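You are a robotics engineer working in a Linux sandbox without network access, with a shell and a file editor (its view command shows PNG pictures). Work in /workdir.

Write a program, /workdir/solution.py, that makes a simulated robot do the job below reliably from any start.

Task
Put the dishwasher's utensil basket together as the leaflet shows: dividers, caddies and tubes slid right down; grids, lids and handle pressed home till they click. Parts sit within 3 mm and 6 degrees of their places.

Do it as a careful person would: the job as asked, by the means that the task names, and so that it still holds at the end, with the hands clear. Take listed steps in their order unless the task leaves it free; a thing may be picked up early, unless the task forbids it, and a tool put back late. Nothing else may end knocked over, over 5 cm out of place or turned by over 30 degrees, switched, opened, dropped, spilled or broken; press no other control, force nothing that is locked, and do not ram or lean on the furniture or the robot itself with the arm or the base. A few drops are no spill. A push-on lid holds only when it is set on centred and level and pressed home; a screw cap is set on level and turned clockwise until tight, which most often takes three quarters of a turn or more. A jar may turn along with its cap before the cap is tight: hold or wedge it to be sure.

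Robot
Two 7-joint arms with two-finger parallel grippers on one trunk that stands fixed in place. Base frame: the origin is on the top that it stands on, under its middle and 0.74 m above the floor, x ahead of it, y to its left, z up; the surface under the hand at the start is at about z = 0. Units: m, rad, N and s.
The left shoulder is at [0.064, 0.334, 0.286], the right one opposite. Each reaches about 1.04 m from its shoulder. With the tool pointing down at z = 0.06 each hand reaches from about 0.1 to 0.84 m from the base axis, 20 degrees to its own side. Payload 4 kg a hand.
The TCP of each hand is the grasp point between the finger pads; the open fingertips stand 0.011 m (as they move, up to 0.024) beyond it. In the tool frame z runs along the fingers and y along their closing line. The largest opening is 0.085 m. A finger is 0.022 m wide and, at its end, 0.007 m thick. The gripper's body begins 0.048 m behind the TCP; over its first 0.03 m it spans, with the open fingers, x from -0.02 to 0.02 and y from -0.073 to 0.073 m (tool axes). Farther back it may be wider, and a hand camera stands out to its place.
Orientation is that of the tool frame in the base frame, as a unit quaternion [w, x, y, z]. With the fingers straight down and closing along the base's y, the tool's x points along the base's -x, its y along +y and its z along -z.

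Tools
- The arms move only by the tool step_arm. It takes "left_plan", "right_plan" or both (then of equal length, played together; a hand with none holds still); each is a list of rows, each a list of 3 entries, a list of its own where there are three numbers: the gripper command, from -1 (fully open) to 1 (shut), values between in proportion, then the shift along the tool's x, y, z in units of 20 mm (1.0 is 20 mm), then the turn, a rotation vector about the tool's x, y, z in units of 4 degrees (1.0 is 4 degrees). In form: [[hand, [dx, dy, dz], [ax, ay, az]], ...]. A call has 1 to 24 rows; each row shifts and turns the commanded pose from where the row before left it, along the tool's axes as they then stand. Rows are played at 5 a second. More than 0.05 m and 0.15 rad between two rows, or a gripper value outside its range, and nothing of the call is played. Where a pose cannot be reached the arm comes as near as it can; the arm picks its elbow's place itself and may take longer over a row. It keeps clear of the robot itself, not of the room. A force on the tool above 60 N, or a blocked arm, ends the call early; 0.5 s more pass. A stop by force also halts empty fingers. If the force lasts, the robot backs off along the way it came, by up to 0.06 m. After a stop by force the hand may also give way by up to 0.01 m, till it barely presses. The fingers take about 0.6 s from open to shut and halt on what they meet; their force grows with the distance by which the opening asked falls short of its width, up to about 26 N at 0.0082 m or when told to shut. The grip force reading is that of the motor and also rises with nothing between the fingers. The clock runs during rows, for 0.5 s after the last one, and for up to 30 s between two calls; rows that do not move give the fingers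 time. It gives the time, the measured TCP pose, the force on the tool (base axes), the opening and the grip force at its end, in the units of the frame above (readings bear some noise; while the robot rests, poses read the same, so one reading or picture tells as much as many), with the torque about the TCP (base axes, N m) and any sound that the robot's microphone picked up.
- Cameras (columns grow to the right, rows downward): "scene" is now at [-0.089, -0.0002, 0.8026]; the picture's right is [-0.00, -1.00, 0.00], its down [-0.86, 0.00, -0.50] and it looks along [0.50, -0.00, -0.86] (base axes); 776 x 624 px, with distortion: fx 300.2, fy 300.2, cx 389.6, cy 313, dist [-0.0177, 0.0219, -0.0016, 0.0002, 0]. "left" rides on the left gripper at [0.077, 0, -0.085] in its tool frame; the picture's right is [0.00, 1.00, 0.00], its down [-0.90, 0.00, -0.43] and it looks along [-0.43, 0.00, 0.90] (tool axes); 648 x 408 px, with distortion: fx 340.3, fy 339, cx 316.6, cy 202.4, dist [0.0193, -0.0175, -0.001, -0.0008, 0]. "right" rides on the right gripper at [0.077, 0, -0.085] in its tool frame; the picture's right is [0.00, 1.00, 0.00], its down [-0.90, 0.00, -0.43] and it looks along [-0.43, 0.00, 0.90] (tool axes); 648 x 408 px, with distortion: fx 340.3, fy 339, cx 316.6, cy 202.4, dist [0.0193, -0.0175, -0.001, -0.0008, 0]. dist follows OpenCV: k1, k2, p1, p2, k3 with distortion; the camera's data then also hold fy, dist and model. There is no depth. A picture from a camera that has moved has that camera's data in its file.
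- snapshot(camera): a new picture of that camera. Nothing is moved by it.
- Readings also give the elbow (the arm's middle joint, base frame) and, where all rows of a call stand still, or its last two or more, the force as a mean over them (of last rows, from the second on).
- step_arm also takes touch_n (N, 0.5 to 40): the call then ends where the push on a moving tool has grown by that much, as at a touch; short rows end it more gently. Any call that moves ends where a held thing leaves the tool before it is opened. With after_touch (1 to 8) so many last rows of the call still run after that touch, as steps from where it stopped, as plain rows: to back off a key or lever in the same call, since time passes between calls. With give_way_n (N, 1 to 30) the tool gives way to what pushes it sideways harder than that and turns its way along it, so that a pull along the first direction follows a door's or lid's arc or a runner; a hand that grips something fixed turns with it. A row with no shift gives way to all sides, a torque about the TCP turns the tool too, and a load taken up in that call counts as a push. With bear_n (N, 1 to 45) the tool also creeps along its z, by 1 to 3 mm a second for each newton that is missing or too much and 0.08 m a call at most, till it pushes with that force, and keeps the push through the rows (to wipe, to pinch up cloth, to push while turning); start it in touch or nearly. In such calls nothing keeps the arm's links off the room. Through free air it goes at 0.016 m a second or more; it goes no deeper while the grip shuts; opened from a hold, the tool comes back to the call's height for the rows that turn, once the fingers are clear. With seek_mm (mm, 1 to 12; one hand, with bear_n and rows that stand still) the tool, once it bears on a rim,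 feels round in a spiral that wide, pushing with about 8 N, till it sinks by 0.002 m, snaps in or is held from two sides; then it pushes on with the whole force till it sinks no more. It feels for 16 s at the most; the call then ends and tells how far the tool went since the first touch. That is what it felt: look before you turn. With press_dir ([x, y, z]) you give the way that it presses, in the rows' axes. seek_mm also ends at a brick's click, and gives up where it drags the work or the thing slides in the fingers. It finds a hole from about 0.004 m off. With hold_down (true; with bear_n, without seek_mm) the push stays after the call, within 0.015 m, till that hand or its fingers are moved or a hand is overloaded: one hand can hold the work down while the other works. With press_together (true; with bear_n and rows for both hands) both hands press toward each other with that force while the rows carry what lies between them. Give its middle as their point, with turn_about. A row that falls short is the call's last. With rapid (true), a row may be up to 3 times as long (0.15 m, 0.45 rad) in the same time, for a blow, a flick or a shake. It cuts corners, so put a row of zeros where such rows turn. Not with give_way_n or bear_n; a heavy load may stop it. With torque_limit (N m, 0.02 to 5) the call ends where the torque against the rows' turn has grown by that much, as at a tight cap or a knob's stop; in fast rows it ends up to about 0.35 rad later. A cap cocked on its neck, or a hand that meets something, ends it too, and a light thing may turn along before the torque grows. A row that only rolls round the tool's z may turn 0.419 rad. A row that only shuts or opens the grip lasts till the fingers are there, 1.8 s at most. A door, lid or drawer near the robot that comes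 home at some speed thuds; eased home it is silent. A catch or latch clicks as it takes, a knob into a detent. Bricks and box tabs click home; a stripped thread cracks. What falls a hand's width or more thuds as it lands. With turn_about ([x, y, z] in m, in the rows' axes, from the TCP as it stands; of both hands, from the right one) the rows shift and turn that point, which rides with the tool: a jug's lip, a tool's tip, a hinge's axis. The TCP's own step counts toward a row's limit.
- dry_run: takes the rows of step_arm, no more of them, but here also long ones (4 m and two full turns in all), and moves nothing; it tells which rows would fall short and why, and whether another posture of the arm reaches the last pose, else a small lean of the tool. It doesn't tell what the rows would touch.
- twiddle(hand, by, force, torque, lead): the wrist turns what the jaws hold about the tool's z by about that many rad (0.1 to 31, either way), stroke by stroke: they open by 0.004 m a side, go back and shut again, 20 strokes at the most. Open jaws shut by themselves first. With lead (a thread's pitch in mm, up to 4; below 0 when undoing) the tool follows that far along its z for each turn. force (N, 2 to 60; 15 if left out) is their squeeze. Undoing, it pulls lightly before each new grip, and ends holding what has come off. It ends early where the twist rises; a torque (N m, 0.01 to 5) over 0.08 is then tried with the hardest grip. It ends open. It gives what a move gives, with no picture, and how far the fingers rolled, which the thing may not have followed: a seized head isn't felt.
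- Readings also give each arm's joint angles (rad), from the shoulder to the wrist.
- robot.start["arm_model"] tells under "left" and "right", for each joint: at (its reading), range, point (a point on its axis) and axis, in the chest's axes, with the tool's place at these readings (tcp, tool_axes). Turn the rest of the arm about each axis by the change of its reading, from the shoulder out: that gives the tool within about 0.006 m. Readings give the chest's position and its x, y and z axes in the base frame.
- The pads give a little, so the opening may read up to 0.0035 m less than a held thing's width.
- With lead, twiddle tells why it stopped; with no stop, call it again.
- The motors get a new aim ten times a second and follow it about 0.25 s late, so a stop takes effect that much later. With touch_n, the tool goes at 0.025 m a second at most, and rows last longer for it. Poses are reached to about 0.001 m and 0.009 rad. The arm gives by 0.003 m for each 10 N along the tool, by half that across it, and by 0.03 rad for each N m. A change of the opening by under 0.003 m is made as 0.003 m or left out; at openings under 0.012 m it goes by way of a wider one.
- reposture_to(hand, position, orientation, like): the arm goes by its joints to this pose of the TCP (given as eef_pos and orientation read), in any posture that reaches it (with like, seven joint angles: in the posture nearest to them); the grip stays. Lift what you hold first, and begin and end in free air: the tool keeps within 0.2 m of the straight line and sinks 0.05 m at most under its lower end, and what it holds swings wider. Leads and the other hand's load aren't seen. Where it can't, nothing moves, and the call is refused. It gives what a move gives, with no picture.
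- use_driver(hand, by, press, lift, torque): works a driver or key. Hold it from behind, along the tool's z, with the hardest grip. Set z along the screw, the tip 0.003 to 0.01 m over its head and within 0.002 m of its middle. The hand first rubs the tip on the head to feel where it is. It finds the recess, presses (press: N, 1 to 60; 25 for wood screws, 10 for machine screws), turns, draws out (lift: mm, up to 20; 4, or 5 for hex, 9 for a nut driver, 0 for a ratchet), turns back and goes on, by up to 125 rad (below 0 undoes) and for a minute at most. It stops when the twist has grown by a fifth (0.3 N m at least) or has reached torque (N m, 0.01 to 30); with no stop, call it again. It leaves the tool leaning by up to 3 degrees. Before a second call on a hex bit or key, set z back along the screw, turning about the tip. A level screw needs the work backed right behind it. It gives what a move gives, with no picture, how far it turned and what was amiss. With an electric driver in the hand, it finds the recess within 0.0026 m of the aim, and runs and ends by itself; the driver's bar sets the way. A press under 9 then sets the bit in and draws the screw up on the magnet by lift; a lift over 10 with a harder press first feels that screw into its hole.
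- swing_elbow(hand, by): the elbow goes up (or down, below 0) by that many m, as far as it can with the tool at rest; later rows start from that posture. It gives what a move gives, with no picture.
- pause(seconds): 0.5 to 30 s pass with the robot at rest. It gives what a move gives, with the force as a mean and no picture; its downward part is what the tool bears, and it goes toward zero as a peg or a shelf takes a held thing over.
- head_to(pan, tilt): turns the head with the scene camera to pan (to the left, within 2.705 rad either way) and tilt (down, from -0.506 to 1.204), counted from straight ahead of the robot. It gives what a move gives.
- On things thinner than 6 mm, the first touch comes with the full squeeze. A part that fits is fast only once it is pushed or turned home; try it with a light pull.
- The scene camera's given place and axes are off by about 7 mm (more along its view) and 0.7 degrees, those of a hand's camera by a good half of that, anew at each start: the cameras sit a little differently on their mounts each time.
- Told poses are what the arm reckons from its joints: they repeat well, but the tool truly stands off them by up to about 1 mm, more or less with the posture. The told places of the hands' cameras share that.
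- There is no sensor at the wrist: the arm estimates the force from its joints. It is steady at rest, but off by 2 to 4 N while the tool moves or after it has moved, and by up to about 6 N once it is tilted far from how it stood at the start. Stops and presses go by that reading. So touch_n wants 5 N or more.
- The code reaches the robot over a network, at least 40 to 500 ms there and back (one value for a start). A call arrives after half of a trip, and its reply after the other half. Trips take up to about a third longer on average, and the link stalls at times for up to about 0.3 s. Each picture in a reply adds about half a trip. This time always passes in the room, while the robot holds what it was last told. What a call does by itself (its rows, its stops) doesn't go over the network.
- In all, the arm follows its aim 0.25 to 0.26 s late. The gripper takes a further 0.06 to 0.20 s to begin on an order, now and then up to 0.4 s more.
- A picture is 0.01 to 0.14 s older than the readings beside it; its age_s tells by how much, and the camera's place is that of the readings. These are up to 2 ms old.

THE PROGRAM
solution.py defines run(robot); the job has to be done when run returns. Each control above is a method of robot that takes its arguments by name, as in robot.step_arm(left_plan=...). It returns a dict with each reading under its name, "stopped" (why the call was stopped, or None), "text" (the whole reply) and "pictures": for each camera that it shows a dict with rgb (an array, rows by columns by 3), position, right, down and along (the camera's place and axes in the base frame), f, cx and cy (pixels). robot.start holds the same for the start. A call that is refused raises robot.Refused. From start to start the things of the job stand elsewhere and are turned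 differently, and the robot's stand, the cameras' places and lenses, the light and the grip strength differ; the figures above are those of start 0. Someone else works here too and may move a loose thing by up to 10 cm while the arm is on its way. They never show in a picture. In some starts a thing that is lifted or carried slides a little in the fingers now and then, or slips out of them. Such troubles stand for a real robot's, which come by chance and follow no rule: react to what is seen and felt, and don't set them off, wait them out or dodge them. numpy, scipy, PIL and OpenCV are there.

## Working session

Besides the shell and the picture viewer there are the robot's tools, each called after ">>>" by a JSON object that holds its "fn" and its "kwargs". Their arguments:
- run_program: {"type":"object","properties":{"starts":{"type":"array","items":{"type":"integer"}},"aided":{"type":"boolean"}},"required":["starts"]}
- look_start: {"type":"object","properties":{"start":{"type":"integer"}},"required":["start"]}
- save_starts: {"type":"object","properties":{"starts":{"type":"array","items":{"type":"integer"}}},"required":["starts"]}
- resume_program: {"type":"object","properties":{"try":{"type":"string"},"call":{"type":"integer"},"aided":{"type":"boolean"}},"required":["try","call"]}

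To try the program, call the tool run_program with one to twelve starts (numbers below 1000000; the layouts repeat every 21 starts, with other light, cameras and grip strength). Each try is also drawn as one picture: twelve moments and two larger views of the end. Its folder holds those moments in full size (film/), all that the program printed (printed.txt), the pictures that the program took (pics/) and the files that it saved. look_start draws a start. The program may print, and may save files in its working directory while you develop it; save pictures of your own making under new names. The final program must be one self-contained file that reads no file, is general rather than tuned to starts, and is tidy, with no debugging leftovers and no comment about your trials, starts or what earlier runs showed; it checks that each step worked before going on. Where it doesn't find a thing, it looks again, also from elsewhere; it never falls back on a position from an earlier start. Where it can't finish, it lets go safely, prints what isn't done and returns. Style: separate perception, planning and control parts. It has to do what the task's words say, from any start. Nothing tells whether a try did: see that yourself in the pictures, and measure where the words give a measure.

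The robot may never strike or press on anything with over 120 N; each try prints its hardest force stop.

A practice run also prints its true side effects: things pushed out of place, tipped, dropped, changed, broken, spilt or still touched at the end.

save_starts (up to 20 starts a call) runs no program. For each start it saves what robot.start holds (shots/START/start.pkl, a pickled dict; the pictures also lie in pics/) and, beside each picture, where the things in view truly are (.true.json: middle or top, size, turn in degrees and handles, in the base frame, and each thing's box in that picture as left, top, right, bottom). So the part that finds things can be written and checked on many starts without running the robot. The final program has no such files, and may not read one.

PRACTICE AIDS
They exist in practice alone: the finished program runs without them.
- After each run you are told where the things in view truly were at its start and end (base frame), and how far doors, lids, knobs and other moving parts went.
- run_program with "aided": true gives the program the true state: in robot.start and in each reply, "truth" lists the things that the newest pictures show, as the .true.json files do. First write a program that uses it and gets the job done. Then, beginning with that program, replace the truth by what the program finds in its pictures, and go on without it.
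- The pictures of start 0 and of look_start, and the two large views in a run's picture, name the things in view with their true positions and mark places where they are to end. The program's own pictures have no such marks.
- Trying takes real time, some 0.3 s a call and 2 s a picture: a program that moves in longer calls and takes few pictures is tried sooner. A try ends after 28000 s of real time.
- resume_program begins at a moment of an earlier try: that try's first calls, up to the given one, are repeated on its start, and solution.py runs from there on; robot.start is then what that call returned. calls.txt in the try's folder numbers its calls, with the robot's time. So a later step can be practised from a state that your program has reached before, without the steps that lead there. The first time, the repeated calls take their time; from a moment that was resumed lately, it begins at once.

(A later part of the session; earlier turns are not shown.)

```bash
cd /workdir/dev; cat src/a_geometry.py src/b_shapes.py
```

```text
import numpy as np
import cv2
from scipy.spatial.transform import Rotation

MM = 0.001
DEG = np.pi / 180
UP = np.array([0.0, 0.0, 1.0])


# ======================================================================
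# Geometry
# ======================================================================

def rotation(vector):
    return cv2.Rodrigues(np.asarray(vector, float))[0]


def rotation_vector(matrix):
    return Rotation.from_matrix(matrix[:3, :3]).as_rotvec()


def frame(position=(0, 0, 0), axes=None):
    pose = np.eye(4)
    pose[:3, 3] = position
    if axes is not None:
        pose[:3, :3] = axes
    return pose


def shift(x=0.0, y=0.0, z=0.0):
    return frame((x, y, z))


def turn(x=0.0, y=0.0, z=0.0):
    return frame(axes=rotation((x, y, z)))


def inverse(pose):
    return frame(-pose[:3, :3].T @ pose[:3, 3], pose[:3, :3].T)


def apply(pose, points):
    return np.asarray(points) @ pose[:3, :3].T + pose[:3, 3]


def nudge(pose, twist):
    """The pose shifted and turned about its own origin, along the outer axes."""
    return frame(pose[:3, 3] + twist[:3], rotation(twist[3:]) @ pose[:3, :3])


def twist_between(start, end):
    return np.r_[end[:3, 3] - start[:3, 3], rotation_vector(end[:3, :3] @ start[:3, :3].T)]


def gap_between(start, end):
    twist = twist_between(start, end)
    return np.linalg.norm(twist[:3]), np.linalg.norm(twist[3:])


def heading(pose):
    return np.arctan2(pose[1, 0], pose[0, 0])


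def wrap(angle):
    return (angle + np.pi) % (2 * np.pi) - np.pi


def unit(vectors):
    vectors = np.asarray(vectors, float)
    return vectors / np.maximum(np.linalg.norm(vectors, axis=-1, keepdims=True), 1e-12)


def squared_up(matrix):
    left, _, right = np.linalg.svd(matrix)
    return left @ right


def ray_spans(origin, rays, boxes):
    """Where each ray enters and leaves each box, in multiples of the ray."""
    rays = np.where(np.abs(rays) < 1e-9, 1e-9, rays).astype(np.float32)
    corners = (boxes - origin).astype(np.float32)
    enter, leave = None, None
    for axis in range(3):
        low = corners[None, :, 0, axis] / rays[:, axis, None]
        high = corners[None, :, 1, axis] / rays[:, axis, None]
        near, far = np.minimum(low, high), np.maximum(low, high)
        enter = near if enter is None else np.maximum(enter, near)
        leave = far if leave is None else np.minimum(leave, far)
    return enter, leave


def box_distance(points, boxes):
    """Signed distance of each point from the nearest of the boxes."""
    middle, half = boxes.mean(1), (boxes[:, 1] - boxes[:, 0]) / 2
    excess = np.abs(points[:, None] - middle) - half
    outside = np.linalg.norm(np.maximum(excess, 0), axis=2)
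    return (outside + np.minimum(excess.max(2), 0)).min(1)


def separation(pose, boxes, other_pose, other_boxes):
    """Least gap between two sets of boxes; below zero where they overlap."""
    own, other = pose[:3, :3], other_pose[:3, :3]
    axes = np.vstack([own.T, other.T, np.cross(own.T[:, None], other.T[None]).reshape(9, 3)])
    axes = unit(axes[np.linalg.norm(axes, axis=1) > 1e-3])
    middles = [apply(p, b.mean(1)) @ axes.T for p, b in ((pose, boxes), (other_pose, other_boxes))]
    radii = [(b[:, 1] - b[:, 0]) / 2 @ np.abs(axes @ r).T for r, b in ((own, boxes), (other, other_boxes))]
    return (np.abs(middles[0][:, None] - middles[1]) - radii[0][:, None] - radii[1]).max(2).min()


def blend(start, end, share):
    return nudge(start, share * twist_between(start, end))
from a_geometry import *  #DEV


# ======================================================================
# Shapes of the things (mm; each stands on z = 0 of its own frame)
# ======================================================================

def block(x, y, z):
    """A box from three (low, high) spans; a single number spans both ways."""
    spans = [sorted(span) if np.ndim(span) else (-span, span) for span in (x, y, z)]
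    return np.array(spans, float).T * MM


def holes(count, pitch, width, middle=0.0):
    centres = middle + (np.arange(count) - (count - 1) / 2) * pitch
    return [((centre - width / 2) * MM, (centre + width / 2) * MM) for centre in centres]


def perforated(plate, **holes_by_axis):
    """The bars that are left of a plate with rows and columns of holes."""
    bars = []
    for name, openings in holes_by_axis.items():
        axis = "xyz".index(name)
        stops = [plate[0, axis], *np.ravel(openings), plate[1, axis]]
        for low, high in zip(stops[::2], stops[1::2]):
            bars.append(plate.copy())
            bars[-1][:, axis] = low, high
    return bars


def box_edges(boxes, spacing):
    """Points on the convex edges of a union of boxes: places, directions, face normals."""
    boxes = np.round(boxes, 6)
    cuts = [np.unique(boxes[:, :, axis]) for axis in range(3)]
    filled = np.zeros([len(cut) + 1 for cut in cuts], bool)
    for box in boxes:
        filled[tuple(slice(*np.searchsorted(cuts[a], box[:, a]) + 1) for a in range(3))] = True
    points, directions, normals = [], [], []
    axes = np.eye(3)
    for along, first, second in ((0, 1, 2), (1, 2, 0), (2, 0, 1)):
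        cells = filled.transpose(first, second, along)
        around = {(1, 1): cells[:-1, :-1], (1, -1): cells[:-1, 1:],
                  (-1, 1): cells[1:, :-1], (-1, -1): cells[1:, 1:]}
        alone = sum(cell.astype(int) for cell in around.values()) == 1
        for (out_first, out_second), cell in around.items():
            change = np.diff((cell & alone).astype(int), axis=2)
            for (i, j, start), (_, _, end) in zip(np.argwhere(change > 0), np.argwhere(change < 0)):
                low, high = cuts[along][start], cuts[along][end]
                if high - low < 2.5 * MM:
                    continue
                count = max(1, int((high - low) / spacing))
                for place in low + (np.arange(count) + 0.5) * (high - low) / count:
                    points.append(axes[along] * place + axes[first] * cuts[first][i]
                                  + axes[second] * cuts[second][j])
                    directions.append(axes[along])
                    normals.append((axes[first] * out_first, axes[second] * out_second))
    return np.array(points), np.array(directions), np.array(normals)


def box_faces(boxes, spacing):
    """Points on the outer faces of a union of boxes, with their normals."""
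    points, normals = [], []
    for box in boxes:
        counts = np.maximum(1, np.round((box[1] - box[0]) / spacing)).astype(int)
        ticks = [box[0, a] + (np.arange(n) + 0.5) * (box[1, a] - box[0, a]) / n
                 for a, n in enumerate(counts)]
        for axis in range(3):
            for side in (0, 1):
                grid = np.meshgrid(*(box[side, a] if a == axis else ticks[a] for a in range(3)))
                points.append(np.stack(grid, -1).reshape(-1, 3))
                normals.append(np.tile(np.eye(3)[axis] * (2 * side - 1), (len(points[-1]), 1)))
    points, normals = np.concatenate(points), np.concatenate(normals)
    outer = box_distance(points + 0.2 * MM * normals, boxes) > 0
    return points[outer], normals[outer]


class Shape:
    """A rigid thing: `hull` has its plates without their holes, `bars` with them."""

    def __init__(self, name, colour, plain, plates=(), spacing=4 * MM):
        self.name, self.colour = name, colour
        self.hull = np.array([*plain, *(plate for plate, _ in plates)])
        self.bars = np.array([*plain, *(bar for plate, pattern in plates
                                        for bar in perforated(plate, **pattern))])
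        self.points, self.directions, self.normals = box_edges(self.bars, spacing)
        outward = 0.3 * MM * self.normals
        self.main = np.all([box_distance(self.points + outward[:, k] - outward[:, 1 - k], self.hull) > 0
                            for k in (0, 1)], axis=0)
        self.smooth = np.zeros(len(self.points), bool)
        self.face_points, self.face_normals = box_faces(self.bars, 1.5 * spacing)
        self.measure()

    def measure(self):
        self.bounds = np.array([self.hull[:, 0].min(0), self.hull[:, 1].max(0)])
        self.middle = self.bounds.mean(0)
        self.radius = np.linalg.norm(self.bounds[1] - self.middle)
        self.outline = self.points[self.main]

    def add_pipe(self, outer, inner, height, facets=48):
        """Adds an upright pipe about the z axis."""
        step = 2 * np.pi / facets
        ring = lambda angle: np.array([np.cos(angle), np.sin(angle), 0.0])
        edges, faces = [], []
        for k in range(facets):
            out, along = ring(k * step), ring(k * step + np.pi / 2)
            sides = ring((k - 0.5) * step), ring((k + 0.5) * step)
            edges += [(out * outer + UP * z, UP, sides, True) for z in np.arange(4 * MM, height, 4 * MM)]
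            if k % 2 == 0:
                edges += [(out * outer + UP * height, along, (out, UP), False),
                          (out * inner + UP * height, along, (-out, UP), False),
                          (out * outer, along, (out, -UP), False)]
            if k % 4 == 0:
                faces += [(out * outer + UP * z, out) for z in np.arange(4 * MM, height, 6 * MM)]
                faces += [(out * (outer + inner) / 2 + UP * height, UP)]
        for name, added in zip(("points", "directions", "normals", "smooth"), zip(*edges)):
            setattr(self, name, np.concatenate([getattr(self, name), added]))
        for name, added in zip(("face_points", "face_normals"), zip(*faces)):
            setattr(self, name, np.concatenate([getattr(self, name), added]))
        self.main = np.r_[self.main, np.ones(len(edges), bool)]
        core = [block(*(0.985 * outer / MM * ring(angle)[:2]), (0, height / MM))
                for angle in np.radians([15, 30, 45, 60, 75])]
        self.hull, self.bars = np.concatenate([self.hull, core]), np.concatenate([self.bars, core])
        self.measure()
        return self


def basket_shape():
    rows, columns = holes(6, 14.86, 12.2, 52), holes(22, 8.95, 5.6)
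    plates = [(block(102, 45, (0, 4)), dict(x=columns, y=holes(9, 9.23, 5.6)))]
    plain = []
    for side in (-1, 1):
        plates.append((block(102, (42 * side, 45 * side), (0, 100)), dict(x=columns, z=rows)))
        plates.append((block((99 * side, 102 * side), 45, (0, 100)), dict(y=holes(9, 8.57, 5.6), z=rows)))
        for slot in (-52, 0, 52):
            plain.append(block((slot - 5.4, slot + 5.4), (42 * side, 45 * side), (0, 100)))
            plain += [block((slot + 1.8 * k, slot + 5.4 * k), (38 * side, 42 * side), (0, 100)) for k in (-1, 1)]
        front = 52 * side
        plain.append(block((99 * side, 102 * side), 13.8, (0, 60)))
        plain.append(block((front - 13.8, front + 13.8), (-45, -42), (0, 60)))
        for k in (-1, 1):
            plain.append(block((102 * side, 109.3 * side), (11 * k, 13.8 * k), (0, 60)))
            plain.append(block((106.5 * side, 109.3 * side), (4.3 * k, 13.8 * k), (0, 60)))
            plain.append(block((front + 11 * k, front + 13.8 * k), (-52.3, -45), (0, 60)))
            plain.append(block((front + 4.3 * k, front + 13.8 * k), (-52.3, -49.5), (0, 60)))
    return Shape("basket", "grey", plain, plates, spacing=6 * MM)


def divider_shape():
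    plate = block(1.5, 41.5, (0, 96)), dict(y=holes(8, 8.67, 5.4), z=holes(6, 12.85, 9.9, 51))
    return Shape("divider", "white", [], [plate])


def handle_shape():
    plate = block(1.5, 41.5, (0, 112.3)), dict(y=holes(8, 8.77, 5.9), z=holes(7, 13.4, 10.8, 59))
    posts = [block(1.5, (28.3 * side, 38 * side), (112.3, 140.2)) for side in (-1, 1)]
    return Shape("handle", "dark", [*posts, block(4.6, 38, (140.2, 156))], [plate])


def caddy_shape():
    rows, columns = holes(4, 14.77, 12, 37), holes(5, 8.57, 5.4)
    plates = [(block(25, 28, (0, 4)), dict(x=columns, y=holes(5, 9.76, 6.3)))]
    for side in (-1, 1):
        plates.append((block(25, (25 * side, 28 * side), (0, 70)), dict(x=columns, z=rows)))
        plates.append((block((22 * side, 25 * side), 28, (0, 70)), dict(y=columns, z=rows)))
    rail = [block((-29.2, -25), 4, (6, 59.5)), block((-32.3, -29.2), 10, (6, 59.5))]
    return Shape("caddy", "teal", rail, plates)


def tube_shape():
    rail = [block((-16.2, -11), 4, (6, 59.5)), block((-19.3, -16.2), 10, (6, 59.5))]
    return Shape("tube", "orange", rail).add_pipe(12 * MM, 9 * MM, 80 * MM)


def cover_shape(name, colour, half_x, half_y, pattern):
    """A grid or lid: a plate with a fin on top and two skirts below."""
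    skirts = [block(half_x - 3.7, ((half_y - 6.5) * side, (half_y - 3.5) * side), (0, 8)) for side in (-1, 1)]
    plate = block(half_x, half_y, (8, 11)), pattern
    return Shape(name, colour, [*skirts, block(16.5, 3, (11, 25.8))], [plate], spacing=3 * MM)


BASKET = basket_shape()
DIVIDER = divider_shape()
HANDLE = handle_shape()
CADDY = caddy_shape()
TUBE = tube_shape()
SPOON_GRID = cover_shape("spoon grid", "yellow", 23.5, 45, dict(x=holes(2, 17.9, 14.8), y=holes(4, 20, 17.3)))
FORK_GRID = cover_shape("fork grid", "blue", 23.5, 45, dict(x=holes(4, 9, 5.65), y=holes(1, 0, 75.8)))
LID = cover_shape("caddy lid", "dark", 25, 28, dict(x=holes(6, 6.5, 3.15), y=holes(6, 7.5, 4.45)))


def fingertip(opening):
    """How far the fingertips stand beyond the TCP."""
    return np.sqrt(57.5 ** 2 - (opening / 2 / MM - 5.7) ** 2) * MM - 33 * MM


def finger_boxes(opening):
    """Pads, finger backs, knuckles and links in the tool frame."""
    gap, tip = opening / 2 / MM, fingertip(opening) / MM
    boxes = []
    for side in (-1, 1):
        span = lambda inner, outer: (side * inner, side * outer)
        boxes += [block(11.3, span(gap, gap + 7.5), (tip - 38, tip)),
                  block(11.3, span(gap, gap + 13.5), (tip - 38, tip - 4)),
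                  block(14, span(gap, gap + 27), (tip - 54, tip - 33)),
                  block(20, span(max(gap - 8, 3), min(gap + 38, 73)), (tip - 72, tip - 48))]
    return np.array(boxes)
```

```bash
cd /workdir/dev; cat src/c_vision.py
```

```text
from b_shapes import *  #DEV


# ======================================================================
# Perception: pictures and model fitting
# ======================================================================

class Body:
    """A shape at a pose."""

    def __init__(self, shape, pose):
        self.shape, self.pose = shape, pose

    @property
    def middle(self):
        return apply(self.pose, self.shape.middle)


class View:
    """One picture, with its camera and the robot parts that hide some of it."""

    def __init__(self, picture, mount=np.eye(4), blinds=()):
        self.rgb = np.ascontiguousarray(picture["rgb"])
        axes = squared_up(np.column_stack([picture[key] for key in ("right", "down", "along")]))
        self.told = frame(picture["position"], axes)
        self.pose = self.told @ mount
        self.focal = np.array([picture["f"], picture.get("fy", picture["f"])])
        self.centre = np.array([picture["cx"], picture["cy"]])
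        self.distortion = np.array(picture.get("dist", np.zeros(5)), float)
        self.size = np.array(self.rgb.shape[1::-1])
        self.blinds = list(blinds)
        self.tones = cv2.GaussianBlur(np.log(self.rgb.astype(np.float32) + 25), (0, 0), 0.7)
        self.cache = {}

    def project(self, points):
        local = (points - self.pose[:3, 3]) @ self.pose[:3, :3]
        depth = np.maximum(local[..., 2], 1e-3)
        x, y = (np.clip(local[..., k] / depth, -1.6, 1.6) for k in (0, 1))
        k1, k2, p1, p2, k3 = self.distortion
        r = x * x + y * y
        radial = 1 + r * (k1 + r * (k2 + r * k3))
        bent = np.stack([x * radial + 2 * p1 * x * y + p2 * (r + 2 * x * x),
                         y * radial + p1 * (r + 2 * y * y) + 2 * p2 * x * y], -1)
        return bent * self.focal + self.centre

    def slopes(self, points):
        """Change of each point's pixel with its place: N x 2 x 3."""
        axes = self.pose[:3, :3]
        local = (points - self.pose[:3, 3]) @ axes
        depth = local[:, 2, None, None]
        return self.focal[:, None] * (axes.T[:2] - local[:, :2, None] / depth * axes[:, 2]) / depth

    def covers(self, points, margin=3):
        pixels = self.project(points)
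        ahead = (points - self.pose[:3, 3]) @ self.pose[:3, 2] > 0.02
        return ahead & np.all((pixels > margin) & (pixels < self.size - 1 - margin), axis=-1)

    def pixel_size(self, point):
        return np.linalg.norm(point - self.pose[:3, 3]) / self.focal[0]

    def likeness(self, colour):
        """How much each pixel looks like this colour, 0 to 1."""
        return np.full(self.rgb.shape[:2], 0.5, np.float32)

    def guide(self, colour, blur):
        """Blurred edge directions (two channels) and colour likeness, for searching."""
        if "edges" not in self.cache:
            dx, dy = (cv2.Sobel(self.tones, cv2.CV_32F, *order, scale=1 / 8) for order in ((1, 0), (0, 1)))
            xx, yy, xy = (dx * dx).sum(2), (dy * dy).sum(2), (dx * dy).sum(2)
            self.cache["edges"] = np.dstack([xx - yy, 2 * xy]) / (xx + yy + 0.07 ** 2)[..., None]
        blur = round(2 * blur) / 2
        if (colour, blur) not in self.cache:
            stack = np.dstack([self.cache["edges"], self.likeness(colour)])
            self.cache[colour, blur] = cv2.GaussianBlur(stack, (0, 0), max(blur, 0.5))
        return self.cache[colour, blur]


def sample(image, pixels):
    pixels = pixels.astype(np.float32)
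    return cv2.remap(image, pixels[..., 0], pixels[..., 1], cv2.INTER_LINEAR,
                     borderMode=cv2.BORDER_REPLICATE)


def hidden_by(boxes, eye, points, slack):
    """Which points lie more than `slack` behind a box, as seen from the eye."""
    rays = points - eye
    enter, leave = ray_spans(eye, rays, boxes)
    limit = 1 - slack / np.linalg.norm(rays, axis=1, keepdims=True)
    return np.any((enter < leave - 1e-4) & (enter < limit) & (leave > 0), axis=1)


def in_sight(view, body, points, others):
    """Which of the body's own points (in its frame) the view shows."""
    placed = apply(body.pose, points)
    seen = view.covers(placed)
    eye = view.pose[:3, 3]
    blockers = [(body.pose, body.shape.hull, 8 * MM), (body.pose, body.shape.bars, 0.4 * MM)]
    blockers += [(other.pose, other.shape.hull, 0.8 * MM) for other in others if other is not body]
    blockers += [(pose, boxes, 0.0) for pose, boxes in view.blinds]
    for pose, boxes, slack in blockers:
        if seen.any():
            into = inverse(pose)
            seen[seen] = ~hidden_by(boxes, apply(into, eye), apply(into, placed[seen]), slack)
    return seen


def thinned(indices, most):
    return indices if len(indices) <= most else np.sort(np.random.default_rng(0).choice(indices, most, False))


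class Edges:
    """The edges of a body that one view should show."""

    def __init__(self, view, body, others=(), main_only=False, most=900):
        shape = body.shape
        sight = unit(apply(inverse(body.pose), view.pose[:3, 3]) - shape.points)
        facing = np.einsum("nkj,nj->nk", shape.normals, sight)
        contour = (facing.max(1) > 0) & (facing.min(1) <= 0)
        crease = (facing.min(1) > 0) & shape.main & ~shape.smooth
        across = np.abs((sight * shape.directions).sum(1)) < 0.93
        wanted = (contour | crease) & across & (shape.main | (not main_only))
        picked = thinned(np.flatnonzero(wanted), 3 * most)
        picked = picked[in_sight(view, body, shape.points[picked], others)]
        self.index = thinned(picked, most)
        self.view, self.body = view, body
        self.contour = contour[self.index]
        self.main = shape.main[self.index]
        self.locate()

    def __len__(self):
        return len(self.index)

    def locate(self, pose=None):
        """Places, pixels and outward picture normals of the edge points."""
        pose = self.body.pose if pose is None else pose
        shape, axes = self.body.shape, pose[:3, :3]
        self.places = apply(pose, shape.points[self.index])
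        self.pixels = self.view.project(self.places)
        self.slopes = self.view.slopes(self.places)
        along = unit(np.einsum("nij,nj->ni", self.slopes, shape.directions[self.index] @ axes.T))
        outward = np.einsum("nij,nj->ni", self.slopes, shape.normals[self.index].sum(1) @ axes.T)
        across = along[:, ::-1] * (1, -1)
        self.across = across * np.where((across * outward).sum(1) < 0, -1, 1)[:, None]

    def match(self, reach):
        """Offset (pixels, outward) of the picture's edge from each point; nan where none."""
        if not len(self):
            return np.zeros(0)
        steps = np.arange(-reach - 2, reach + 2.01, 0.5)
        line = self.pixels[:, None] + self.across[:, None] * steps[:, None]
        along = self.across[:, None, ::-1] * (1.2, -1.2)
        profile = sum(sample(self.view.tones, line + k * along) for k in (-1, 0, 1)) / 3
        strength = np.linalg.norm(profile[:, 2:] - profile[:, :-2], axis=2)
        left, mid, right = strength[:, 1:-3], strength[:, 2:-2], strength[:, 3:-1]
        likeness = sample(self.view.likeness(self.body.shape.colour), line)
        falling = (likeness[:, :-6] - likeness[:, 6:]) * self.contour[:, None]
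        steps = steps[3:-3]
        merit = (mid >= left) * (mid > right) * (mid > 0.022) * mid / (mid + 0.08)
        merit = merit * np.clip(0.6 + 2 * falling, 0, 1) * np.exp(-0.5 * (steps / reach) ** 2)
        rows, best = np.arange(len(self)), merit.argmax(1)
        left, mid, right = left[rows, best], mid[rows, best], right[rows, best]
        offsets = steps[best] + 0.25 * (right - left) / np.maximum(2 * mid - left - right, 1e-6)
        return np.where(merit[rows, best] > 0.05, offsets, np.nan)


def face_places(view, body, others=(), most=200):
    shape = body.shape
    sight = unit(apply(inverse(body.pose), view.pose[:3, 3]) - shape.face_points)
    picked = thinned(np.flatnonzero((sight * shape.face_normals).sum(1) > 0.15), 3 * most)
    picked = thinned(picked[in_sight(view, body, shape.face_points[picked], others)], most)
    return apply(body.pose, shape.face_points[picked])


class Play:
    """The freedom of a pose in a fit: a twist about a frame, and its likely size."""

    def __init__(self, about, spread):
        self.about, self.spread, self.twist = about, np.asarray(spread, float), np.zeros(6)

    def motion(self):
        return self.about @ frame(self.twist[:3], rotation(self.twist[3:])) @ inverse(self.about)


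def twist_rows(about, places, pulls):
    axes = about[:3, :3]
    return np.hstack([pulls @ axes, np.cross(places - about[:3, 3], pulls) @ axes])


def fit(views, plays, others=(), view_spread=None, mount_spread=None, reaches=(3, 2, 1.5), main_only=False):
    """Moves the bodies (keys of `plays`) onto the edges in the views.

    With `view_spread` (one per view) the cameras may move too, and with `mount_spread`
    all of them by one common twist, which is returned as a pose.
    """
    starts = {item: item.pose for item in (*plays, *views)}
    own = [Play(np.eye(4), spread) for spread in view_spread or ()]
    mount = [Play(np.eye(4), mount_spread)] if mount_spread is not None else []
    unknowns = [*dict.fromkeys(plays.values()), *own, *mount]
    column = {play: slice(6 * k, 6 * k + 6) for k, play in enumerate(unknowns)}
    stiffness = np.concatenate([play.spread for play in unknowns]) ** -2.0
    for reach in reaches:
        seen = [(k, Edges(view, body, [*others, *plays], main_only))
                for k, view in enumerate(views) for body in plays]
        found = [(k, edges, edges.pixels + edges.across * edges.match(reach)[:, None]) for k, edges in seen]
        for _ in range(4):
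            normal = np.diag(stiffness)
            load = -stiffness * np.concatenate([play.twist for play in unknowns])
            for k, edges, targets in found:
                good = ~np.isnan(targets[:, 0])
                if good.sum() < 4:
                    continue
                misses = ((targets - edges.pixels) * edges.across).sum(1)[good]
                pulls = np.einsum("ni,nij->nj", edges.across, edges.slopes)[good]
                rows = np.zeros((len(misses), len(stiffness)))
                play = plays[edges.body]
                rows[:, column[play]] = twist_rows(play.about, edges.places[good], pulls)
                for camera_play in own[k:k + 1] + mount:
                    rows[:, column[camera_play]] = -twist_rows(edges.view.pose, edges.places[good], pulls)
                weights = 4 / (1 + len(misses) / 80) / (1 + (misses / (0.4 * reach)) ** 2)
                normal += rows.T @ (rows * weights[:, None])
                load += rows.T @ (misses * weights)
            step = np.linalg.solve(normal, load)
            for play in unknowns:
                play.twist = play.twist + step[column[play]]
            for body, play in plays.items():
                body.pose = play.motion() @ starts[body]
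            for k, view in enumerate(views):
                view.pose = starts[view]
                for camera_play in mount + own[k:k + 1]:
                    view.pose = view.pose @ camera_play.motion()
            for _, edges, _ in found:
                edges.locate()
    return mount[0].motion() if mount else None


def agreement(views, body, others=(), main_only=False):
    """Share of the body's edges in sight that the pictures confirm, and their number."""
    offsets = np.concatenate([Edges(view, body, others, main_only).match(2.0) for view in views])
    return (float(np.nan_to_num(np.exp(-offsets ** 2 / 1.2)).mean()) if len(offsets) else 0.0), len(offsets)


def search(views, body, poses, shifts, step, others=(), main_only=True):
    """Scores each of the poses at each of the shifts, which lie `step` apart."""
    scores = np.zeros((len(poses), len(shifts)))
    shifts = np.asarray(shifts, np.float32)
    others = [other for other in others if other is not body]
    for view in views:
        blur = 0.45 * step / view.pixel_size(body.middle)
        guide = view.guide(body.shape.colour, blur)
        likeness = np.ascontiguousarray(guide[..., 2])
        for row, pose in zip(scores, poses):
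            trial = Body(body.shape, pose)
            edges = Edges(view, trial, others, main_only, most=160)
            faces = face_places(view, trial, others, most=80)
            if len(edges) < 10 or not len(faces):
                continue
            moved = edges.pixels[:, None] + shifts @ edges.slopes.transpose(0, 2, 1)
            nx, ny = edges.across.T
            along = sample(guide, moved)
            line = (nx * nx - ny * ny) @ along[..., 0] + (2 * nx * ny) @ along[..., 1]
            rim = edges.across[:, None] * (1 + blur)
            contrast = edges.contour @ (sample(likeness, moved - rim) - sample(likeness, moved + rim))
            filled = sample(likeness, view.project(faces)[:, None] + shifts @ view.slopes(faces).transpose(0, 2, 1))
            row += (line + contrast) / (len(edges) + 20) + 0.5 * filled.mean(0)
    return scores / len(views)


def lattice_of(step, *half_spans):
    """All shifts, `step` apart, within the half spans along x, y and z."""
    ticks = [step * np.arange(-round(span / step), round(span / step) + 1) for span in half_spans]
    return np.stack(np.meshgrid(*ticks, indexing="ij"), -1).reshape(-1, len(ticks))
```

```bash
cd /workdir/dev; cat src/e_kinematics.py src/g_arm.py; cat build.py
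```

```text
from c_vision import *  #DEV


# ======================================================================
# Planning: the arms' reach
# ======================================================================

DOWN = turn(y=np.pi)


def euler_zyz(matrix):
    tilt = np.arctan2(np.hypot(matrix[0, 2], matrix[1, 2]), matrix[2, 2])
    first = np.arctan2(matrix[1, 2], matrix[0, 2])
    rest = rotation((0, -tilt, 0)) @ rotation((0, 0, -first)) @ matrix
    last = heading(rest)
    return np.array([first, tilt, last]), np.array([wrap(first + np.pi), -tilt, wrap(last + np.pi)])


class Kinematics:
    """One arm, as a ball shoulder, an elbow and a ball wrist."""

    def __init__(self, model, chest):
        self.at, self.limits = np.array(model["at"]), np.array(model["range"])
        self.points = apply(chest, model["point"])
        self.axes = unit(model["axis"]) @ chest[:3, :3].T
        self.tool = chest @ frame(model["tcp"], squared_up(np.transpose(model["tool_axes"])))
        self.upright, points, axes = self.forward(np.zeros(7))
        self.signs = np.sign(axes.sum(1))
        self.shoulder = np.r_[points[0, :2], points[1, 2]]
        self.upper, self.fore, self.hand = np.diff([*points[1::2, 2], self.upright[2, 3]])

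    def forward(self, joints):
        """The tool's pose, and a point on each joint's axis and its direction."""
        carried, points, axes = np.eye(4), [], []
        for point, axis, angle in zip(self.points, self.axes, joints - self.at):
            points.append(apply(carried, point))
            axes.append(carried[:3, :3] @ axis)
            spin = rotation(axis * angle)
            carried = carried @ frame(point - spin @ point, spin)
        return carried @ self.tool, np.array(points), np.array(axes)

    def postures(self, pose, swivel):
        line = pose[:3, 3] - self.hand * pose[:3, 2] - self.shoulder
        cosine = (line @ line - self.upper ** 2 - self.fore ** 2) / (2 * self.upper * self.fore)
        if not -1 < cosine < np.cos(0.45):
            return
        elbow, bearing = np.arccos(cosine), np.arctan2(line[1], line[0])
        pitch = np.arccos(unit(line)[2]) - np.arctan2(self.fore * np.sin(elbow), self.upper + self.fore * cosine)
        upper = rotation(unit(line) * swivel) @ rotation((0, 0, bearing)) @ rotation((0, pitch, 0))
        shoulder = min(euler_zyz(upper), key=lambda angles: abs(angles[2])) if swivel else (bearing, pitch, 0)
        fore = upper @ rotation((0, elbow, 0))
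        for wrist in euler_zyz(fore.T @ pose[:3, :3] @ self.upright[:3, :3].T):
            yield np.r_[shoulder, elbow, wrist] * self.signs

    def room(self, joints):
        """How far the joints are from their limits, the rolling ones counting for half."""
        return np.min(np.minimum(joints - self.limits[:, 0], self.limits[:, 1] - joints) / (2, 1, 2, 1, 2, 1, 2))

    def solve(self, pose, near=None):
        """Joints for the pose with the elbow up, or None; with `near`, only in that posture."""
        for swivel in (0, 0.3, -0.3):
            for joints in self.postures(pose, swivel):
                like = abs(joints[4]) < 2.0 if near is None else np.abs(joints - near)[4:].max() < 1.2
                if like and self.room(joints) > 0.04:
                    return joints
        return None

    def links(self, joints):
        """The upper arm and forearm as boxes."""
        _, points, axes = self.forward(joints)
        return [(frame(points[k], np.column_stack([axes[k], np.cross(along, axes[k]), along])),
                 block(55, 50, (-45, length / MM + 45))[None])
                for k, length in ((1, self.upper), (3, self.fore))
                for along in [axes[k + 1] * self.signs[k + 1]]]
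from e_kinematics import *  #DEV


# ======================================================================
# Control: one arm
# ======================================================================

WIDEST = 85 * MM


class Arm:
    def __init__(self, robot, readings, name):
        self.robot, self.readings, self.name = robot, readings, name
        chest = frame(readings["chest position"], np.transpose(readings["chest axes"]))
        self.kinematics = Kinematics(readings["arm_model"][name], chest)
        self.camera = inverse(self.pose) @ View(readings["pictures"][name]).told
        self.mount = np.eye(4)
        self.aim, self.command = self.pose, -1.0

    def read(self, key):
        return np.array(self.readings[f"{self.name}_{key}"])

    @property
    def pose(self):
        return frame(self.read("eef_pos"), Rotation.from_quat(np.roll(self.read("orientation"), -1)).as_matrix())

    @property
    def joints(self):
        return self.read("joint angles")

    @property
    def opening(self):
        return float(self.read("opening"))

    def call(self, control, **arguments):
        reply = getattr(self.robot, control)(**arguments)
        self.readings.update(reply)
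        return reply

    def play(self, rows, **options):
        return self.call("step_arm", **{f"{self.name}_plan": rows}, **options)

    def still(self, count):
        return [[self.command, [0, 0, 0], [0, 0, 0]]] * count

    def move(self, *goals, stride=25 * MM, **options):
        """Goes straight from goal to goal; tells why it stopped short, or None."""
        poses = [self.aim]
        for goal in goals:
            start = poses[-1]
            distance, angle = gap_between(start, goal)
            count = int(max(distance, angle * 0.2) / stride - 1e-6) + 1
            poses += [blend(start, goal, (k + 1) / count) for k in range(count)]
        steps = [inverse(before) @ after for before, after in zip(poses, poses[1:])]
        rows = [[self.command, (step[:3, 3] / 0.02).tolist(), (rotation_vector(step) / (4 * DEG)).tolist()]
                for step in steps]
        for first in range(0, len(rows), 24):
            stopped = self.play(rows[first:first + 24], **options)["stopped"]
            if stopped:
                self.aim = self.pose
                return stopped
        self.aim = poses[-1]
        return None

    def swing(self, goal, joints):
        """Goes by the joints to the goal; tells why it stopped short, or None."""
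        orientation = np.roll(Rotation.from_matrix(goal[:3, :3]).as_quat(), 1)
        try:
            stopped = self.call("reposture_to", hand=self.name, position=goal[:3, 3].tolist(),
                                orientation=orientation.tolist(), like=joints.tolist())["stopped"]
        except self.robot.Refused as refusal:
            return str(refusal)
        self.aim = self.pose if stopped else goal
        return stopped

    def grip(self, opening):
        self.command = float(np.clip(1 - 2 * opening / WIDEST, -1, 1))
        self.play(self.still(3))

    def picture(self):
        view = View(self.robot.snapshot(camera=self.name)["pictures"][self.name], self.mount)
        view.tool = view.told @ inverse(self.camera)
        view.blinds.append((view.tool, finger_boxes(self.opening)))
        return view
"""build.py [extra files]: concatenates src/*.py (and development extras) into solution.py"""
import sys,glob,re
files=sorted(glob.glob('/workdir/dev/src/*.py'))+sys.argv[1:]
parts=[]
for f in files:
    t=''.join(l for l in open(f) if not l.rstrip().endswith('#DEV')).strip('\n')
    parts.append(t)
open('/workdir/solution.py','w').write('\n\n\n'.join(parts)+'\n')
print(sum(p.count('\n') for p in parts),'lines')
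```

```bash
cd /workdir/dev; cat exp/x1.py; cat exp/x3.py; cat dv.py mont.py crop.py t4.py cal1.py
```

```text
import pickle
SH=[]
def tw(a,b):
    t=twist_between(a,b); return np.round(np.r_[t[:3]/MM,t[3:]/DEG],1)
class Abort(Exception): pass
def run(robot):
    np.set_printoptions(suppress=True,linewidth=200)
    try: experiment(robot)
    except Abort as e: print('ABORT',e)
    finally: pickle.dump(SH,open('shots.pkl','wb'))
def snap(a,name):
    r=a.robot.snapshot(camera=a.name); pic=r['pictures'][a.name]
    view=View(pic,a.mount); view.tool=view.told@inverse(a.camera); view.blinds.append((view.tool,finger_boxes(a.opening)))
    d=dict(pic); d.update(name=name,cam=a.name,truth=r.get('truth'),tool=view.tool,opening=a.opening,mount=a.mount); SH.append(d); view.truth=r.get('truth')
    return view
def go(a,P):
    q=a.kinematics.solve(P)
    if q is None: raise Abort('no ik')
    s=a.swing(P,q)
    if s: raise Abort(s)
def high(P,z=0.3):
    P=P.copy(); P[2,3]=max(z,P[2,3]); return P
def experiment(robot):
    LAST={}
    def call(self,control,**kw):
        r=getattr(self.robot,control)(**kw); self.readings.update(r); LAST.clear(); LAST.update(r); return r
    Arm.call=call
    rd=dict(robot.start); L,R=Arm(robot,rd,'left'),Arm(robot,rd,'right')
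    L.mount=nudge(np.eye(4),np.r_[np.array([1.1,-2.4,4.15])*MM,np.array([-.16,.29,.14])*DEG])
    R.mount=nudge(np.eye(4),np.r_[np.array([1.28,.63,4.0])*MM,np.array([.15,-.33,-.41])*DEG])
    B=Body(BASKET,shift(0.4236,0.058,0)@turn(z=-107.35*DEG)@shift(0,0.0035,0))
    def P(x,y,z,yaw,off=0): return shift(x,y,z)@turn(z=yaw*DEG)@shift(off*MM)
    def G(tip,w,closing): return shift(0,0,tip*MM+fingertip(w*MM))@turn(z=(np.pi/2 if closing=='x' else 0))@DOWN
    mounted=[]
    def observe(o,side):
        F=B.pose@shift(side*0.27,0,0.27)@turn(z=np.pi*(side>0))@turn(y=-38*DEG)@DOWN@inverse(frame(o.camera[:3,3]))
        go(o,F)
    def do(a,shape,pose,g,w,seat,mouth,click,obs=None,host=B,err=(0,0)):
        part=Body(shape,pose); name=shape.name
        pre=shift(z=0.05)@pose@g
        go(a,high(pre)); a.grip((w+20)*MM); a.move(shift(z=0.03)@pre)
        v=snap(a,name+' pre')
        t=min((t for t in v.truth if name.split()[-1] in t['name']),key=lambda t:np.linalg.norm(t['centre']-part.middle))
        if np.linalg.norm(t['centre']-part.middle)>0.005:
            print('MOVED',t); pose=part.pose=P(*t['centre'][:2],0.004,t['yaw'],3.5*(shape in (CADDY,TUBE))); a.move(shift(z=0.08)@pose@g); v=snap(a,name+' pre')
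        fit([v],{part:Play(pose,[.002,.002,.0003,.002,.002,.02])},reaches=(3,3,2,1.5)); print('==',name,len(SH),'pre',tw(pose,part.pose),agreement([v],part))
        a.move(shift(z=0.04)@part.pose@g)
        s=a.move(part.pose@g,touch_n=8)
        if s: raise Abort(s)
        a.grip(0); print('grip',s,a.opening,tw(part.pose@g,a.pose))
        held=inverse(a.pose)@part.pose
        s=a.move(high(a.aim))
        if s: raise Abort(s)
        plate=shape in (DIVIDER,HANDLE); key=shift(y=41.5*MM) if plate else np.eye(4)
        def rel_at(h,y=0,tilt=0): return shift(err[0]*MM,err[1]*MM,h*MM)@seat@key@shift(y=y*MM)@turn(x=-tilt*DEG)@inverse(key)
        y0,t0=(-1.3,4) if plate else (0,0)
        go(a,high(host.pose@rel_at(mouth+20,y0,t0)@inverse(held)))
        s=a.move(host.pose@rel_at(mouth+20,y0,t0)@inverse(held))
        if s: raise Abort(s)
        want=rel_at(mouth+(6 if shape is HANDLE else 3),y0,t0)
        for it in range(6):
            vs=[snap(a,name+' hover')]+([snap(obs,name+' obs')] if obs else [])
            T=vs[0].tool
            if obs: vs[1].blinds.append(vs[0].blinds[0])
            part.pose=T@held; b0=host.pose
            if it==0:
                poses=[T@turn(y=p*DEG)@held for p in range(-12,13,2)]; sh=lattice_of(1.5*MM,9*MM,0,9*MM)@T[:3,:3].T
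                sc=search(vs,part,poses,sh,1.5*MM,main_only=False); i,j=np.unravel_index(sc.argmax(),sc.shape); part.pose=frame(sh[j])@poses[i]
            pb=Play(host.pose,[.003,.003,.0003,.0005,.0005,.02])
            fit(vs,{part:Play(T,[.003,.0006,.003,.005,.05,.007]),host:pb},others=[B,*mounted],view_spread=[[.0004]*3+[.002]*3]+[[.0008]*3+[.003]*3]*(len(vs)-1),reaches=(3,3,2,1.5))
            miss=twist_between(part.pose@key,host.pose@want@key)
            print(' hover',it,'held',tw(held,inverse(T)@part.pose),'host',tw(b0,host.pose),'miss',tw(want@key,inverse(host.pose)@part.pose@key),np.round([agreement(vs,x,[part,B,*mounted]) for x in (part,host)],2).ravel())
            held=inverse(T)@part.pose
            ang=np.abs(miss[3:]).max()
            if ang<0.5*DEG and np.abs(miss[:2]).max()<0.62*MM and abs(miss[2])<1*MM: break
            s=a.move(host.pose@want@inverse(part.pose)@a.aim if ang>0.5*DEG else frame(np.round(miss[:3],3))@a.aim,stride=5*MM,touch_n=6)
            if s: raise Abort(s)
        def rel(): return tw(seat,inverse(host.pose)@a.pose@held)
        base=inverse(want)@inverse(host.pose)@a.aim
        at=lambda *k: host.pose@rel_at(*k)@base
        if plate: s=a.move(at(mouth-1.5,y0,t0),at(mouth-4,0.7,t0),at(mouth-8,1.2,t0),at(mouth-9,0.8,0),stride=1*MM,touch_n=5)
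        else: s=a.move(at(mouth-4),stride=1*MM,touch_n=5)
        print(' entry',rel(),a.read('ft_force'),s and s[:20])
        if s and not click: snap(a,'stuck'); raise Abort('entry')
        yy=0.8*plate
        if not s:
            if mouth>20: s=a.move(at(10,yy),touch_n=7,stride=4*MM); print(' down',rel(),a.read('ft_force'),s and s[:20])
            if not s: s=a.move(at(-10,yy),touch_n=7,stride=1*MM); print(' down',rel(),a.read('ft_force'),s and s[:20],rd['text'][-200:] if 'click' in rd['text'] else '')
        if rel()[2]>6.5: snap(a,'stuck'); raise Abort('stuck')
        n=0
        for k in range(18 if click else 6):
            s=a.move(shift(z=-MM)@a.aim); n+=1; print('  press',k,rel(),a.read('ft_force'),s)
            extra={k:v for k,v in LAST.items() if k not in robot.start}
            if extra or k in (9,): print(extra,rd['text'])
        a.move(shift(z=(n+2)*MM)@a.aim); print(' relaxed',rel(),a.read('ft_force'))
        a.grip((w+12)*MM); a.move(shift(z=0.05)@a.aim)
        v=snap(a,name+' done'); part.pose=host.pose@seat
        fit([v],{part:Play(part.pose,[.002]*3+[.02]*3),host:Play(host.pose,[.003,.003,.0003,.0005,.0005,.02])},others=[B,*mounted],reaches=(4,3,2,1.5))
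        print(' seat',tw(seat,inverse(host.pose)@part.pose),agreement([v],part,[B,*mounted]),[(t['centre'],t['yaw'],t['tilt'],t['foot_top_z']) for t in v.truth if name.split()[-1] in t['name'] and np.linalg.norm(t['centre']-part.middle)<0.02],[(t['centre'],t['yaw']) for t in v.truth if t['name']=='utensil basket'])
        mounted.append(part); a.move(high(a.aim)); return part
    parkL,parkR=P(0.3,0.5,0.32,120)@DOWN,P(0.3,-0.45,0.32,-120)@DOWN
    go(L,parkL); observe(R,1)
    S=lambda x,y,z,yaw=0:P(x*MM,y*MM,z*MM,yaw)
    F=turn(z=np.pi)
    do(L,DIVIDER,P(.401,.327,.004,-99),F@G(64,3,'x'),3,S(-52,0,4),96,False,R)
    do(L,DIVIDER,P(.413,.401,.004,-99),F@G(64,3,'x'),3,S(52,0,4),96,False,R)
    go(L,parkL); R.move(high(R.aim))
    do(R,SPOON_GRID,P(.37,-.202,.004,-90),G(11,6,'y'),6,S(26,0,93),7,True)
    lean=shift(z=14.5*MM)@turn(x=0)@shift(z=-11*MM)
    go(R,parkR)
    c=do(L,CADDY,P(.285,.279,.004,145,3.5),G(45,56,'y'),56,S(135,0,0),56,False)
    go(L,parkL)
    do(R,LID,P(.36,-.28,.004,-90),F@G(11,6,'y'),6,S(0,0,63),7,True,host=c)
    observe(L,-1)
    do(R,TUBE,P(.456,-.24,.004,180,3.5),G(62,24,'y'),24,S(52,-65,0,-90),56,False,L)
    go(R,parkR); L.move(high(L.aim)); go(L,parkL); observe(R,1)
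    do(L,HANDLE,P(.388,.252,.004,-99),F@G(128,10,'x'),10,S(0,0,4),96,True,R)
import pickle
SH=[]
def run(robot):
    np.set_printoptions(suppress=True,linewidth=200)
    try: experiment(robot)
    finally: pickle.dump(SH,open('shots.pkl','wb'))
def snap(a,name):
    r=a.robot.snapshot(camera=a.name); pic=r['pictures'][a.name]
    tool=View(pic).told@inverse(a.camera)
    d=dict(pic); d.update(name=name,cam=a.name,truth=r.get('truth'),tool=tool,opening=a.opening,mount=a.mount,joints={k:a.readings[k+'_joint angles'] for k in('left','right')},pose=a.pose); SH.append(d)
    return r
def go(a,P):
    q=a.kinematics.solve(P)
    if q is None: print('noik',P[:3,3]); return
    s=a.swing(P,q)
    if s: print(s)
def experiment(robot):
    rd=dict(robot.start); L,R=Arm(robot,rd,'left'),Arm(robot,rd,'right')
    print(L.camera,R.camera); SH.append(dict(robot.start['pictures']['scene'],cam='scene',name='scene',model=robot.start['arm_model'],truth=robot.start['truth']))
    def T(x,y,z,yaw,tilt=0): return shift(x,y,z)@turn(z=yaw*DEG)@turn(y=-tilt*DEG)@DOWN
    go(L,T(0.34,0.62,0.32,-90)); snap(L,'s')
    go(R,T(0.34,-0.46,0.32,90)); snap(R,'s')
    for y in (0.40,0.18): L.move(T(0.34,y,0.32,-90),stride=0.045); snap(L,'s')
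    L.move(T(0.34,0.3,0.32,180),T(0.34,0.36,0.32,90),stride=0.028); snap(L,'s'); print(L.joints)
    for y in (-0.24,-0.02): R.move(T(0.34,y,0.32,90),stride=0.045); snap(R,'s')
    R.move(T(0.34,-0.1,0.32,180),T(0.34,-0.15,0.32,-90),stride=0.028); snap(R,'s'); print(R.joints)
    t=[t for s in SH for t in s['truth'] if t['name']=='utensil basket'][0]; c=np.array(t['centre'])
    for a,o,side in ((R,L,-1),(L,R,1)):
        for yaw,tilt in ((-90,-10),(-90,15),(-180,-10),(-270,15),(-270,-10))[::(1 if a is R else -1)]:
            F=T(0,0,0,yaw,tilt); ray=F[:3,:3]@rotation((0,-14*DEG,0))@UP
            F[:3,3]=c+UP*0.03-0.26*ray-F[:3,:3]@a.camera[:3,3]
            a.move(F,stride=0.028); snap(a,'cal'); 
        a.move(shift(z=0.1)@a.aim); a.move(T(0.34,0.45 if a is L else -0.4,0.32,0)@np.eye(4)@turn(z=0) if 0 else frame((0.34,0.45 if a is L else -0.4,0.32),a.aim[:3,:3]),stride=0.045)
    go(L,T(0.4,0.2,0.3,180)); go(R,T(0.4,-0.1,0.42,90,55)); snap(R,'gripper')
    L.move(T(0.4,0.2,0.3,90),stride=0.028); snap(R,'gripper')
    L.move(T(0.4,0.2,0.3,180),T(0.4,0.2,0.3,270),stride=0.028); snap(R,'gripper')
import sys,pickle,time; sys.path.insert(0,'/workdir/dev/src')
from c_vision import *
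from PIL import Image
from meas import sheet, rect
np.set_printoptions(suppress=True,linewidth=160,precision=2)
def quatR(q): return Rotation.from_quat([q[1],q[2],q[3],q[0]]).as_matrix()
def tool(s): return frame(s['eef_pos'],quatR(s['orientation']))
def blinds0(s): return [(tool(s),finger_boxes(s['opening']))]
def draw(view,bodies,others=(),sc=3,crop=True,main_only=False,reach=2):
    im=cv2.resize(view.rgb,None,fx=sc,fy=sc,interpolation=cv2.INTER_CUBIC); allp=[]
    for b in bodies:
        e=Edges(view,b,[*others,*bodies],main_only,most=3000); o=e.match(reach); allp.append(e.pixels)
        for p,n,d in zip(e.pixels,e.across,o):
            t=n[::-1]*(1,-1)*0.8
            col=(0,0,255) if np.isnan(d) else (0,255,0) if abs(d)<0.6 else (255,0,0)
            cv2.line(im,tuple(np.round(((p-t+.5)*sc-.5)*16).astype(int)),tuple(np.round(((p+t+.5)*sc-.5)*16).astype(int)),col,1,cv2.LINE_AA,4)
    allp=np.concatenate(allp) if allp else []
    if crop and len(allp):
        lo=np.maximum((allp.min(0)-12)*sc,0).astype(int); hi=((allp.max(0)+12)*sc).astype(int); im=im[lo[1]:hi[1],lo[0]:hi[0]]
    return np.ascontiguousarray(im[::-1,::-1])
def tw(a,b): 
    t=twist_between(a,b); return np.r_[t[:3]/MM,t[3:]/DEG]
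import sys,pickle,numpy as np
from PIL import Image
# mont.py run idxs scale cols out
sh=pickle.load(open(sys.argv[1]+'/shots.pkl','rb'))
idx=eval(sys.argv[2]); sc=float(sys.argv[3]); cols=int(sys.argv[4])
ims=[Image.fromarray(sh[i]['rgb']) for i in idx]
ims=[im.rotate(180) if sh[i]['cam']!='scene' else im for im,i in zip(ims,idx)]
ims=[im.resize((int(im.width*sc),int(im.height*sc)),Image.BICUBIC) for im in ims]
w=max(i.width for i in ims);h=max(i.height for i in ims)
W=Image.new('RGB',(w*cols,h*((len(ims)+cols-1)//cols)))
for i,im in enumerate(ims): W.paste(im,((i%cols)*w,(i//cols)*h))
W.save(sys.argv[5])
import sys,pickle,numpy as np
from PIL import Image
# crop.py run "[(idx,cx,cy),..]" (coords in the 180-rotated picture) w h scale cols out
sh=pickle.load(open(sys.argv[1]+'/shots.pkl','rb'))
L=eval(sys.argv[2]); w,h=int(sys.argv[3]),int(sys.argv[4]); sc=float(sys.argv[5]); cols=int(sys.argv[6])
ims=[Image.fromarray(sh[i]['rgb']).rotate(180).crop((x-w//2,y-h//2,x+w//2,y+h//2)).resize((int(w*sc),int(h*sc)),Image.BICUBIC) for i,x,y in L]
w,h=ims[0].size
W=Image.new('RGB',(w*cols,h*((len(ims)+cols-1)//cols)))
for i,im in enumerate(ims): W.paste(im,((i%cols)*w,(i//cols)*h))
W.save(sys.argv[7])
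from dv import *
import json,glob
def things(st):
    T={}
    for f in glob.glob(f'../shots/{st}/pics/*.true.json'):
        for t in json.load(open(f))['things']: T[t['name'],tuple(t['centre'])]=t
    return list(T.values())
def P(t): return shift(*t['centre'][:2])@turn(z=t['yaw']*DEG)
if __name__=='__main__':
  for st in range(20):
    T=things(st); g=lambda n:[t for t in T if t['name']==n]
    if st==0: print(set(t['name'] for t in T))
    s=pickle.load(open(f'../shots/{st}/start.pkl','rb'))
    B=P(g('utensil basket')[0])@shift(y=3.5*MM)
    h=g('basket handle')[0]; H=P(h); tr=g('divider tray')
    TL=H@shift(-0.0767,-0.0587)
    gt=g('grid tray'); TR=P(gt[0]) if gt else None
    if tr: print('   tray',tr[0]['size'],tw(TL,P(tr[0])))
    lf=P(g('utensil basket leaflet')[0])
    sl=lambda F,b,G,c:round(separation(F,b[None],G,c[None])/MM)
    out=[]
    for sd in (-1,1):
        C=B@shift(sd*0.135); cb=block(25,28,(0,70))
        out+=[sl(C,cb,TL,block(120,160,(0,12))), sl(C,cb,TR,block(120,160,(0,12)) if 0 else block(120,160,(0,12))) if gt else None, sl(C,cb,H,block(5,42,(0,160)))]
    lb=block(210,96.5,(0,200))
    print(st,'caddy vs L,R,handle',out,'leaf',[sl(B@shift(sd*.052,-.065),block(12,12,(0,80)),lf,lb) for sd in(-1,1)],[sl(B@shift(sd*.135),cb,lf,lb) for sd in(-1,1)],'basket-trayL',sl(B,block(109,45,(0,100)),TL,block(120,160,(0,12))),s['left_eef_pos'],s['right_eef_pos'])
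from dv import *
B0=shift(0.424,0.058,0)@turn(z=-107*DEG)@shift(0,0.0035,0)
print(len(BASKET.points),BASKET.main.sum(),len(BASKET.bars),len(BASKET.hull))
out={}
for run,ids,hand in (('004',list(range(0,11))+[12,13,15,16],'left'),('005',range(6),'right')):
    sh=pickle.load(open(f'/workdir/runs/{run}_start0/shots.pkl','rb'))
    views=[View(sh[i],blinds=blinds0(sh[i])) for i in ids]
    b=Body(BASKET,B0); t0=time.time()
    sh3=lattice_of(1.5*MM,7.5*MM,7.5*MM,7.5*MM); tot=0
    for v in views:
        tot=tot+search([v],b,[B0],-sh3@v.pose[:3,:3].T,1.5*MM)[0]
    best=sh3[tot.argmax()]; print(best/MM,tot.max()/len(views),time.time()-t0)
    for v in views: v.pose=v.pose@frame(best)
    M=fit(views,{b:Play(B0,[.003,.003,.0005,.0005,.0005,.02])},view_spread=[[.0004]*3+[.001]*3]*len(views),mount_spread=[.003]*3+[.01]*3,reaches=(3,3,2,1.5,1.5))
    M=frame(best)@M
    print(tw(np.eye(4),M),tw(B0,b.pose),time.time()-t0)
    for v in views: print(tw(v.told@M,v.pose),agreement([v],b))
    out[hand]=(M,b.pose,dict(zip(ids,[v.pose for v in views])))
    if hand=='left': sheet([draw(views[9],[b],sc=3)],1,'../view/a.png')
pickle.dump(out,open('cal1.pkl','wb'))
```

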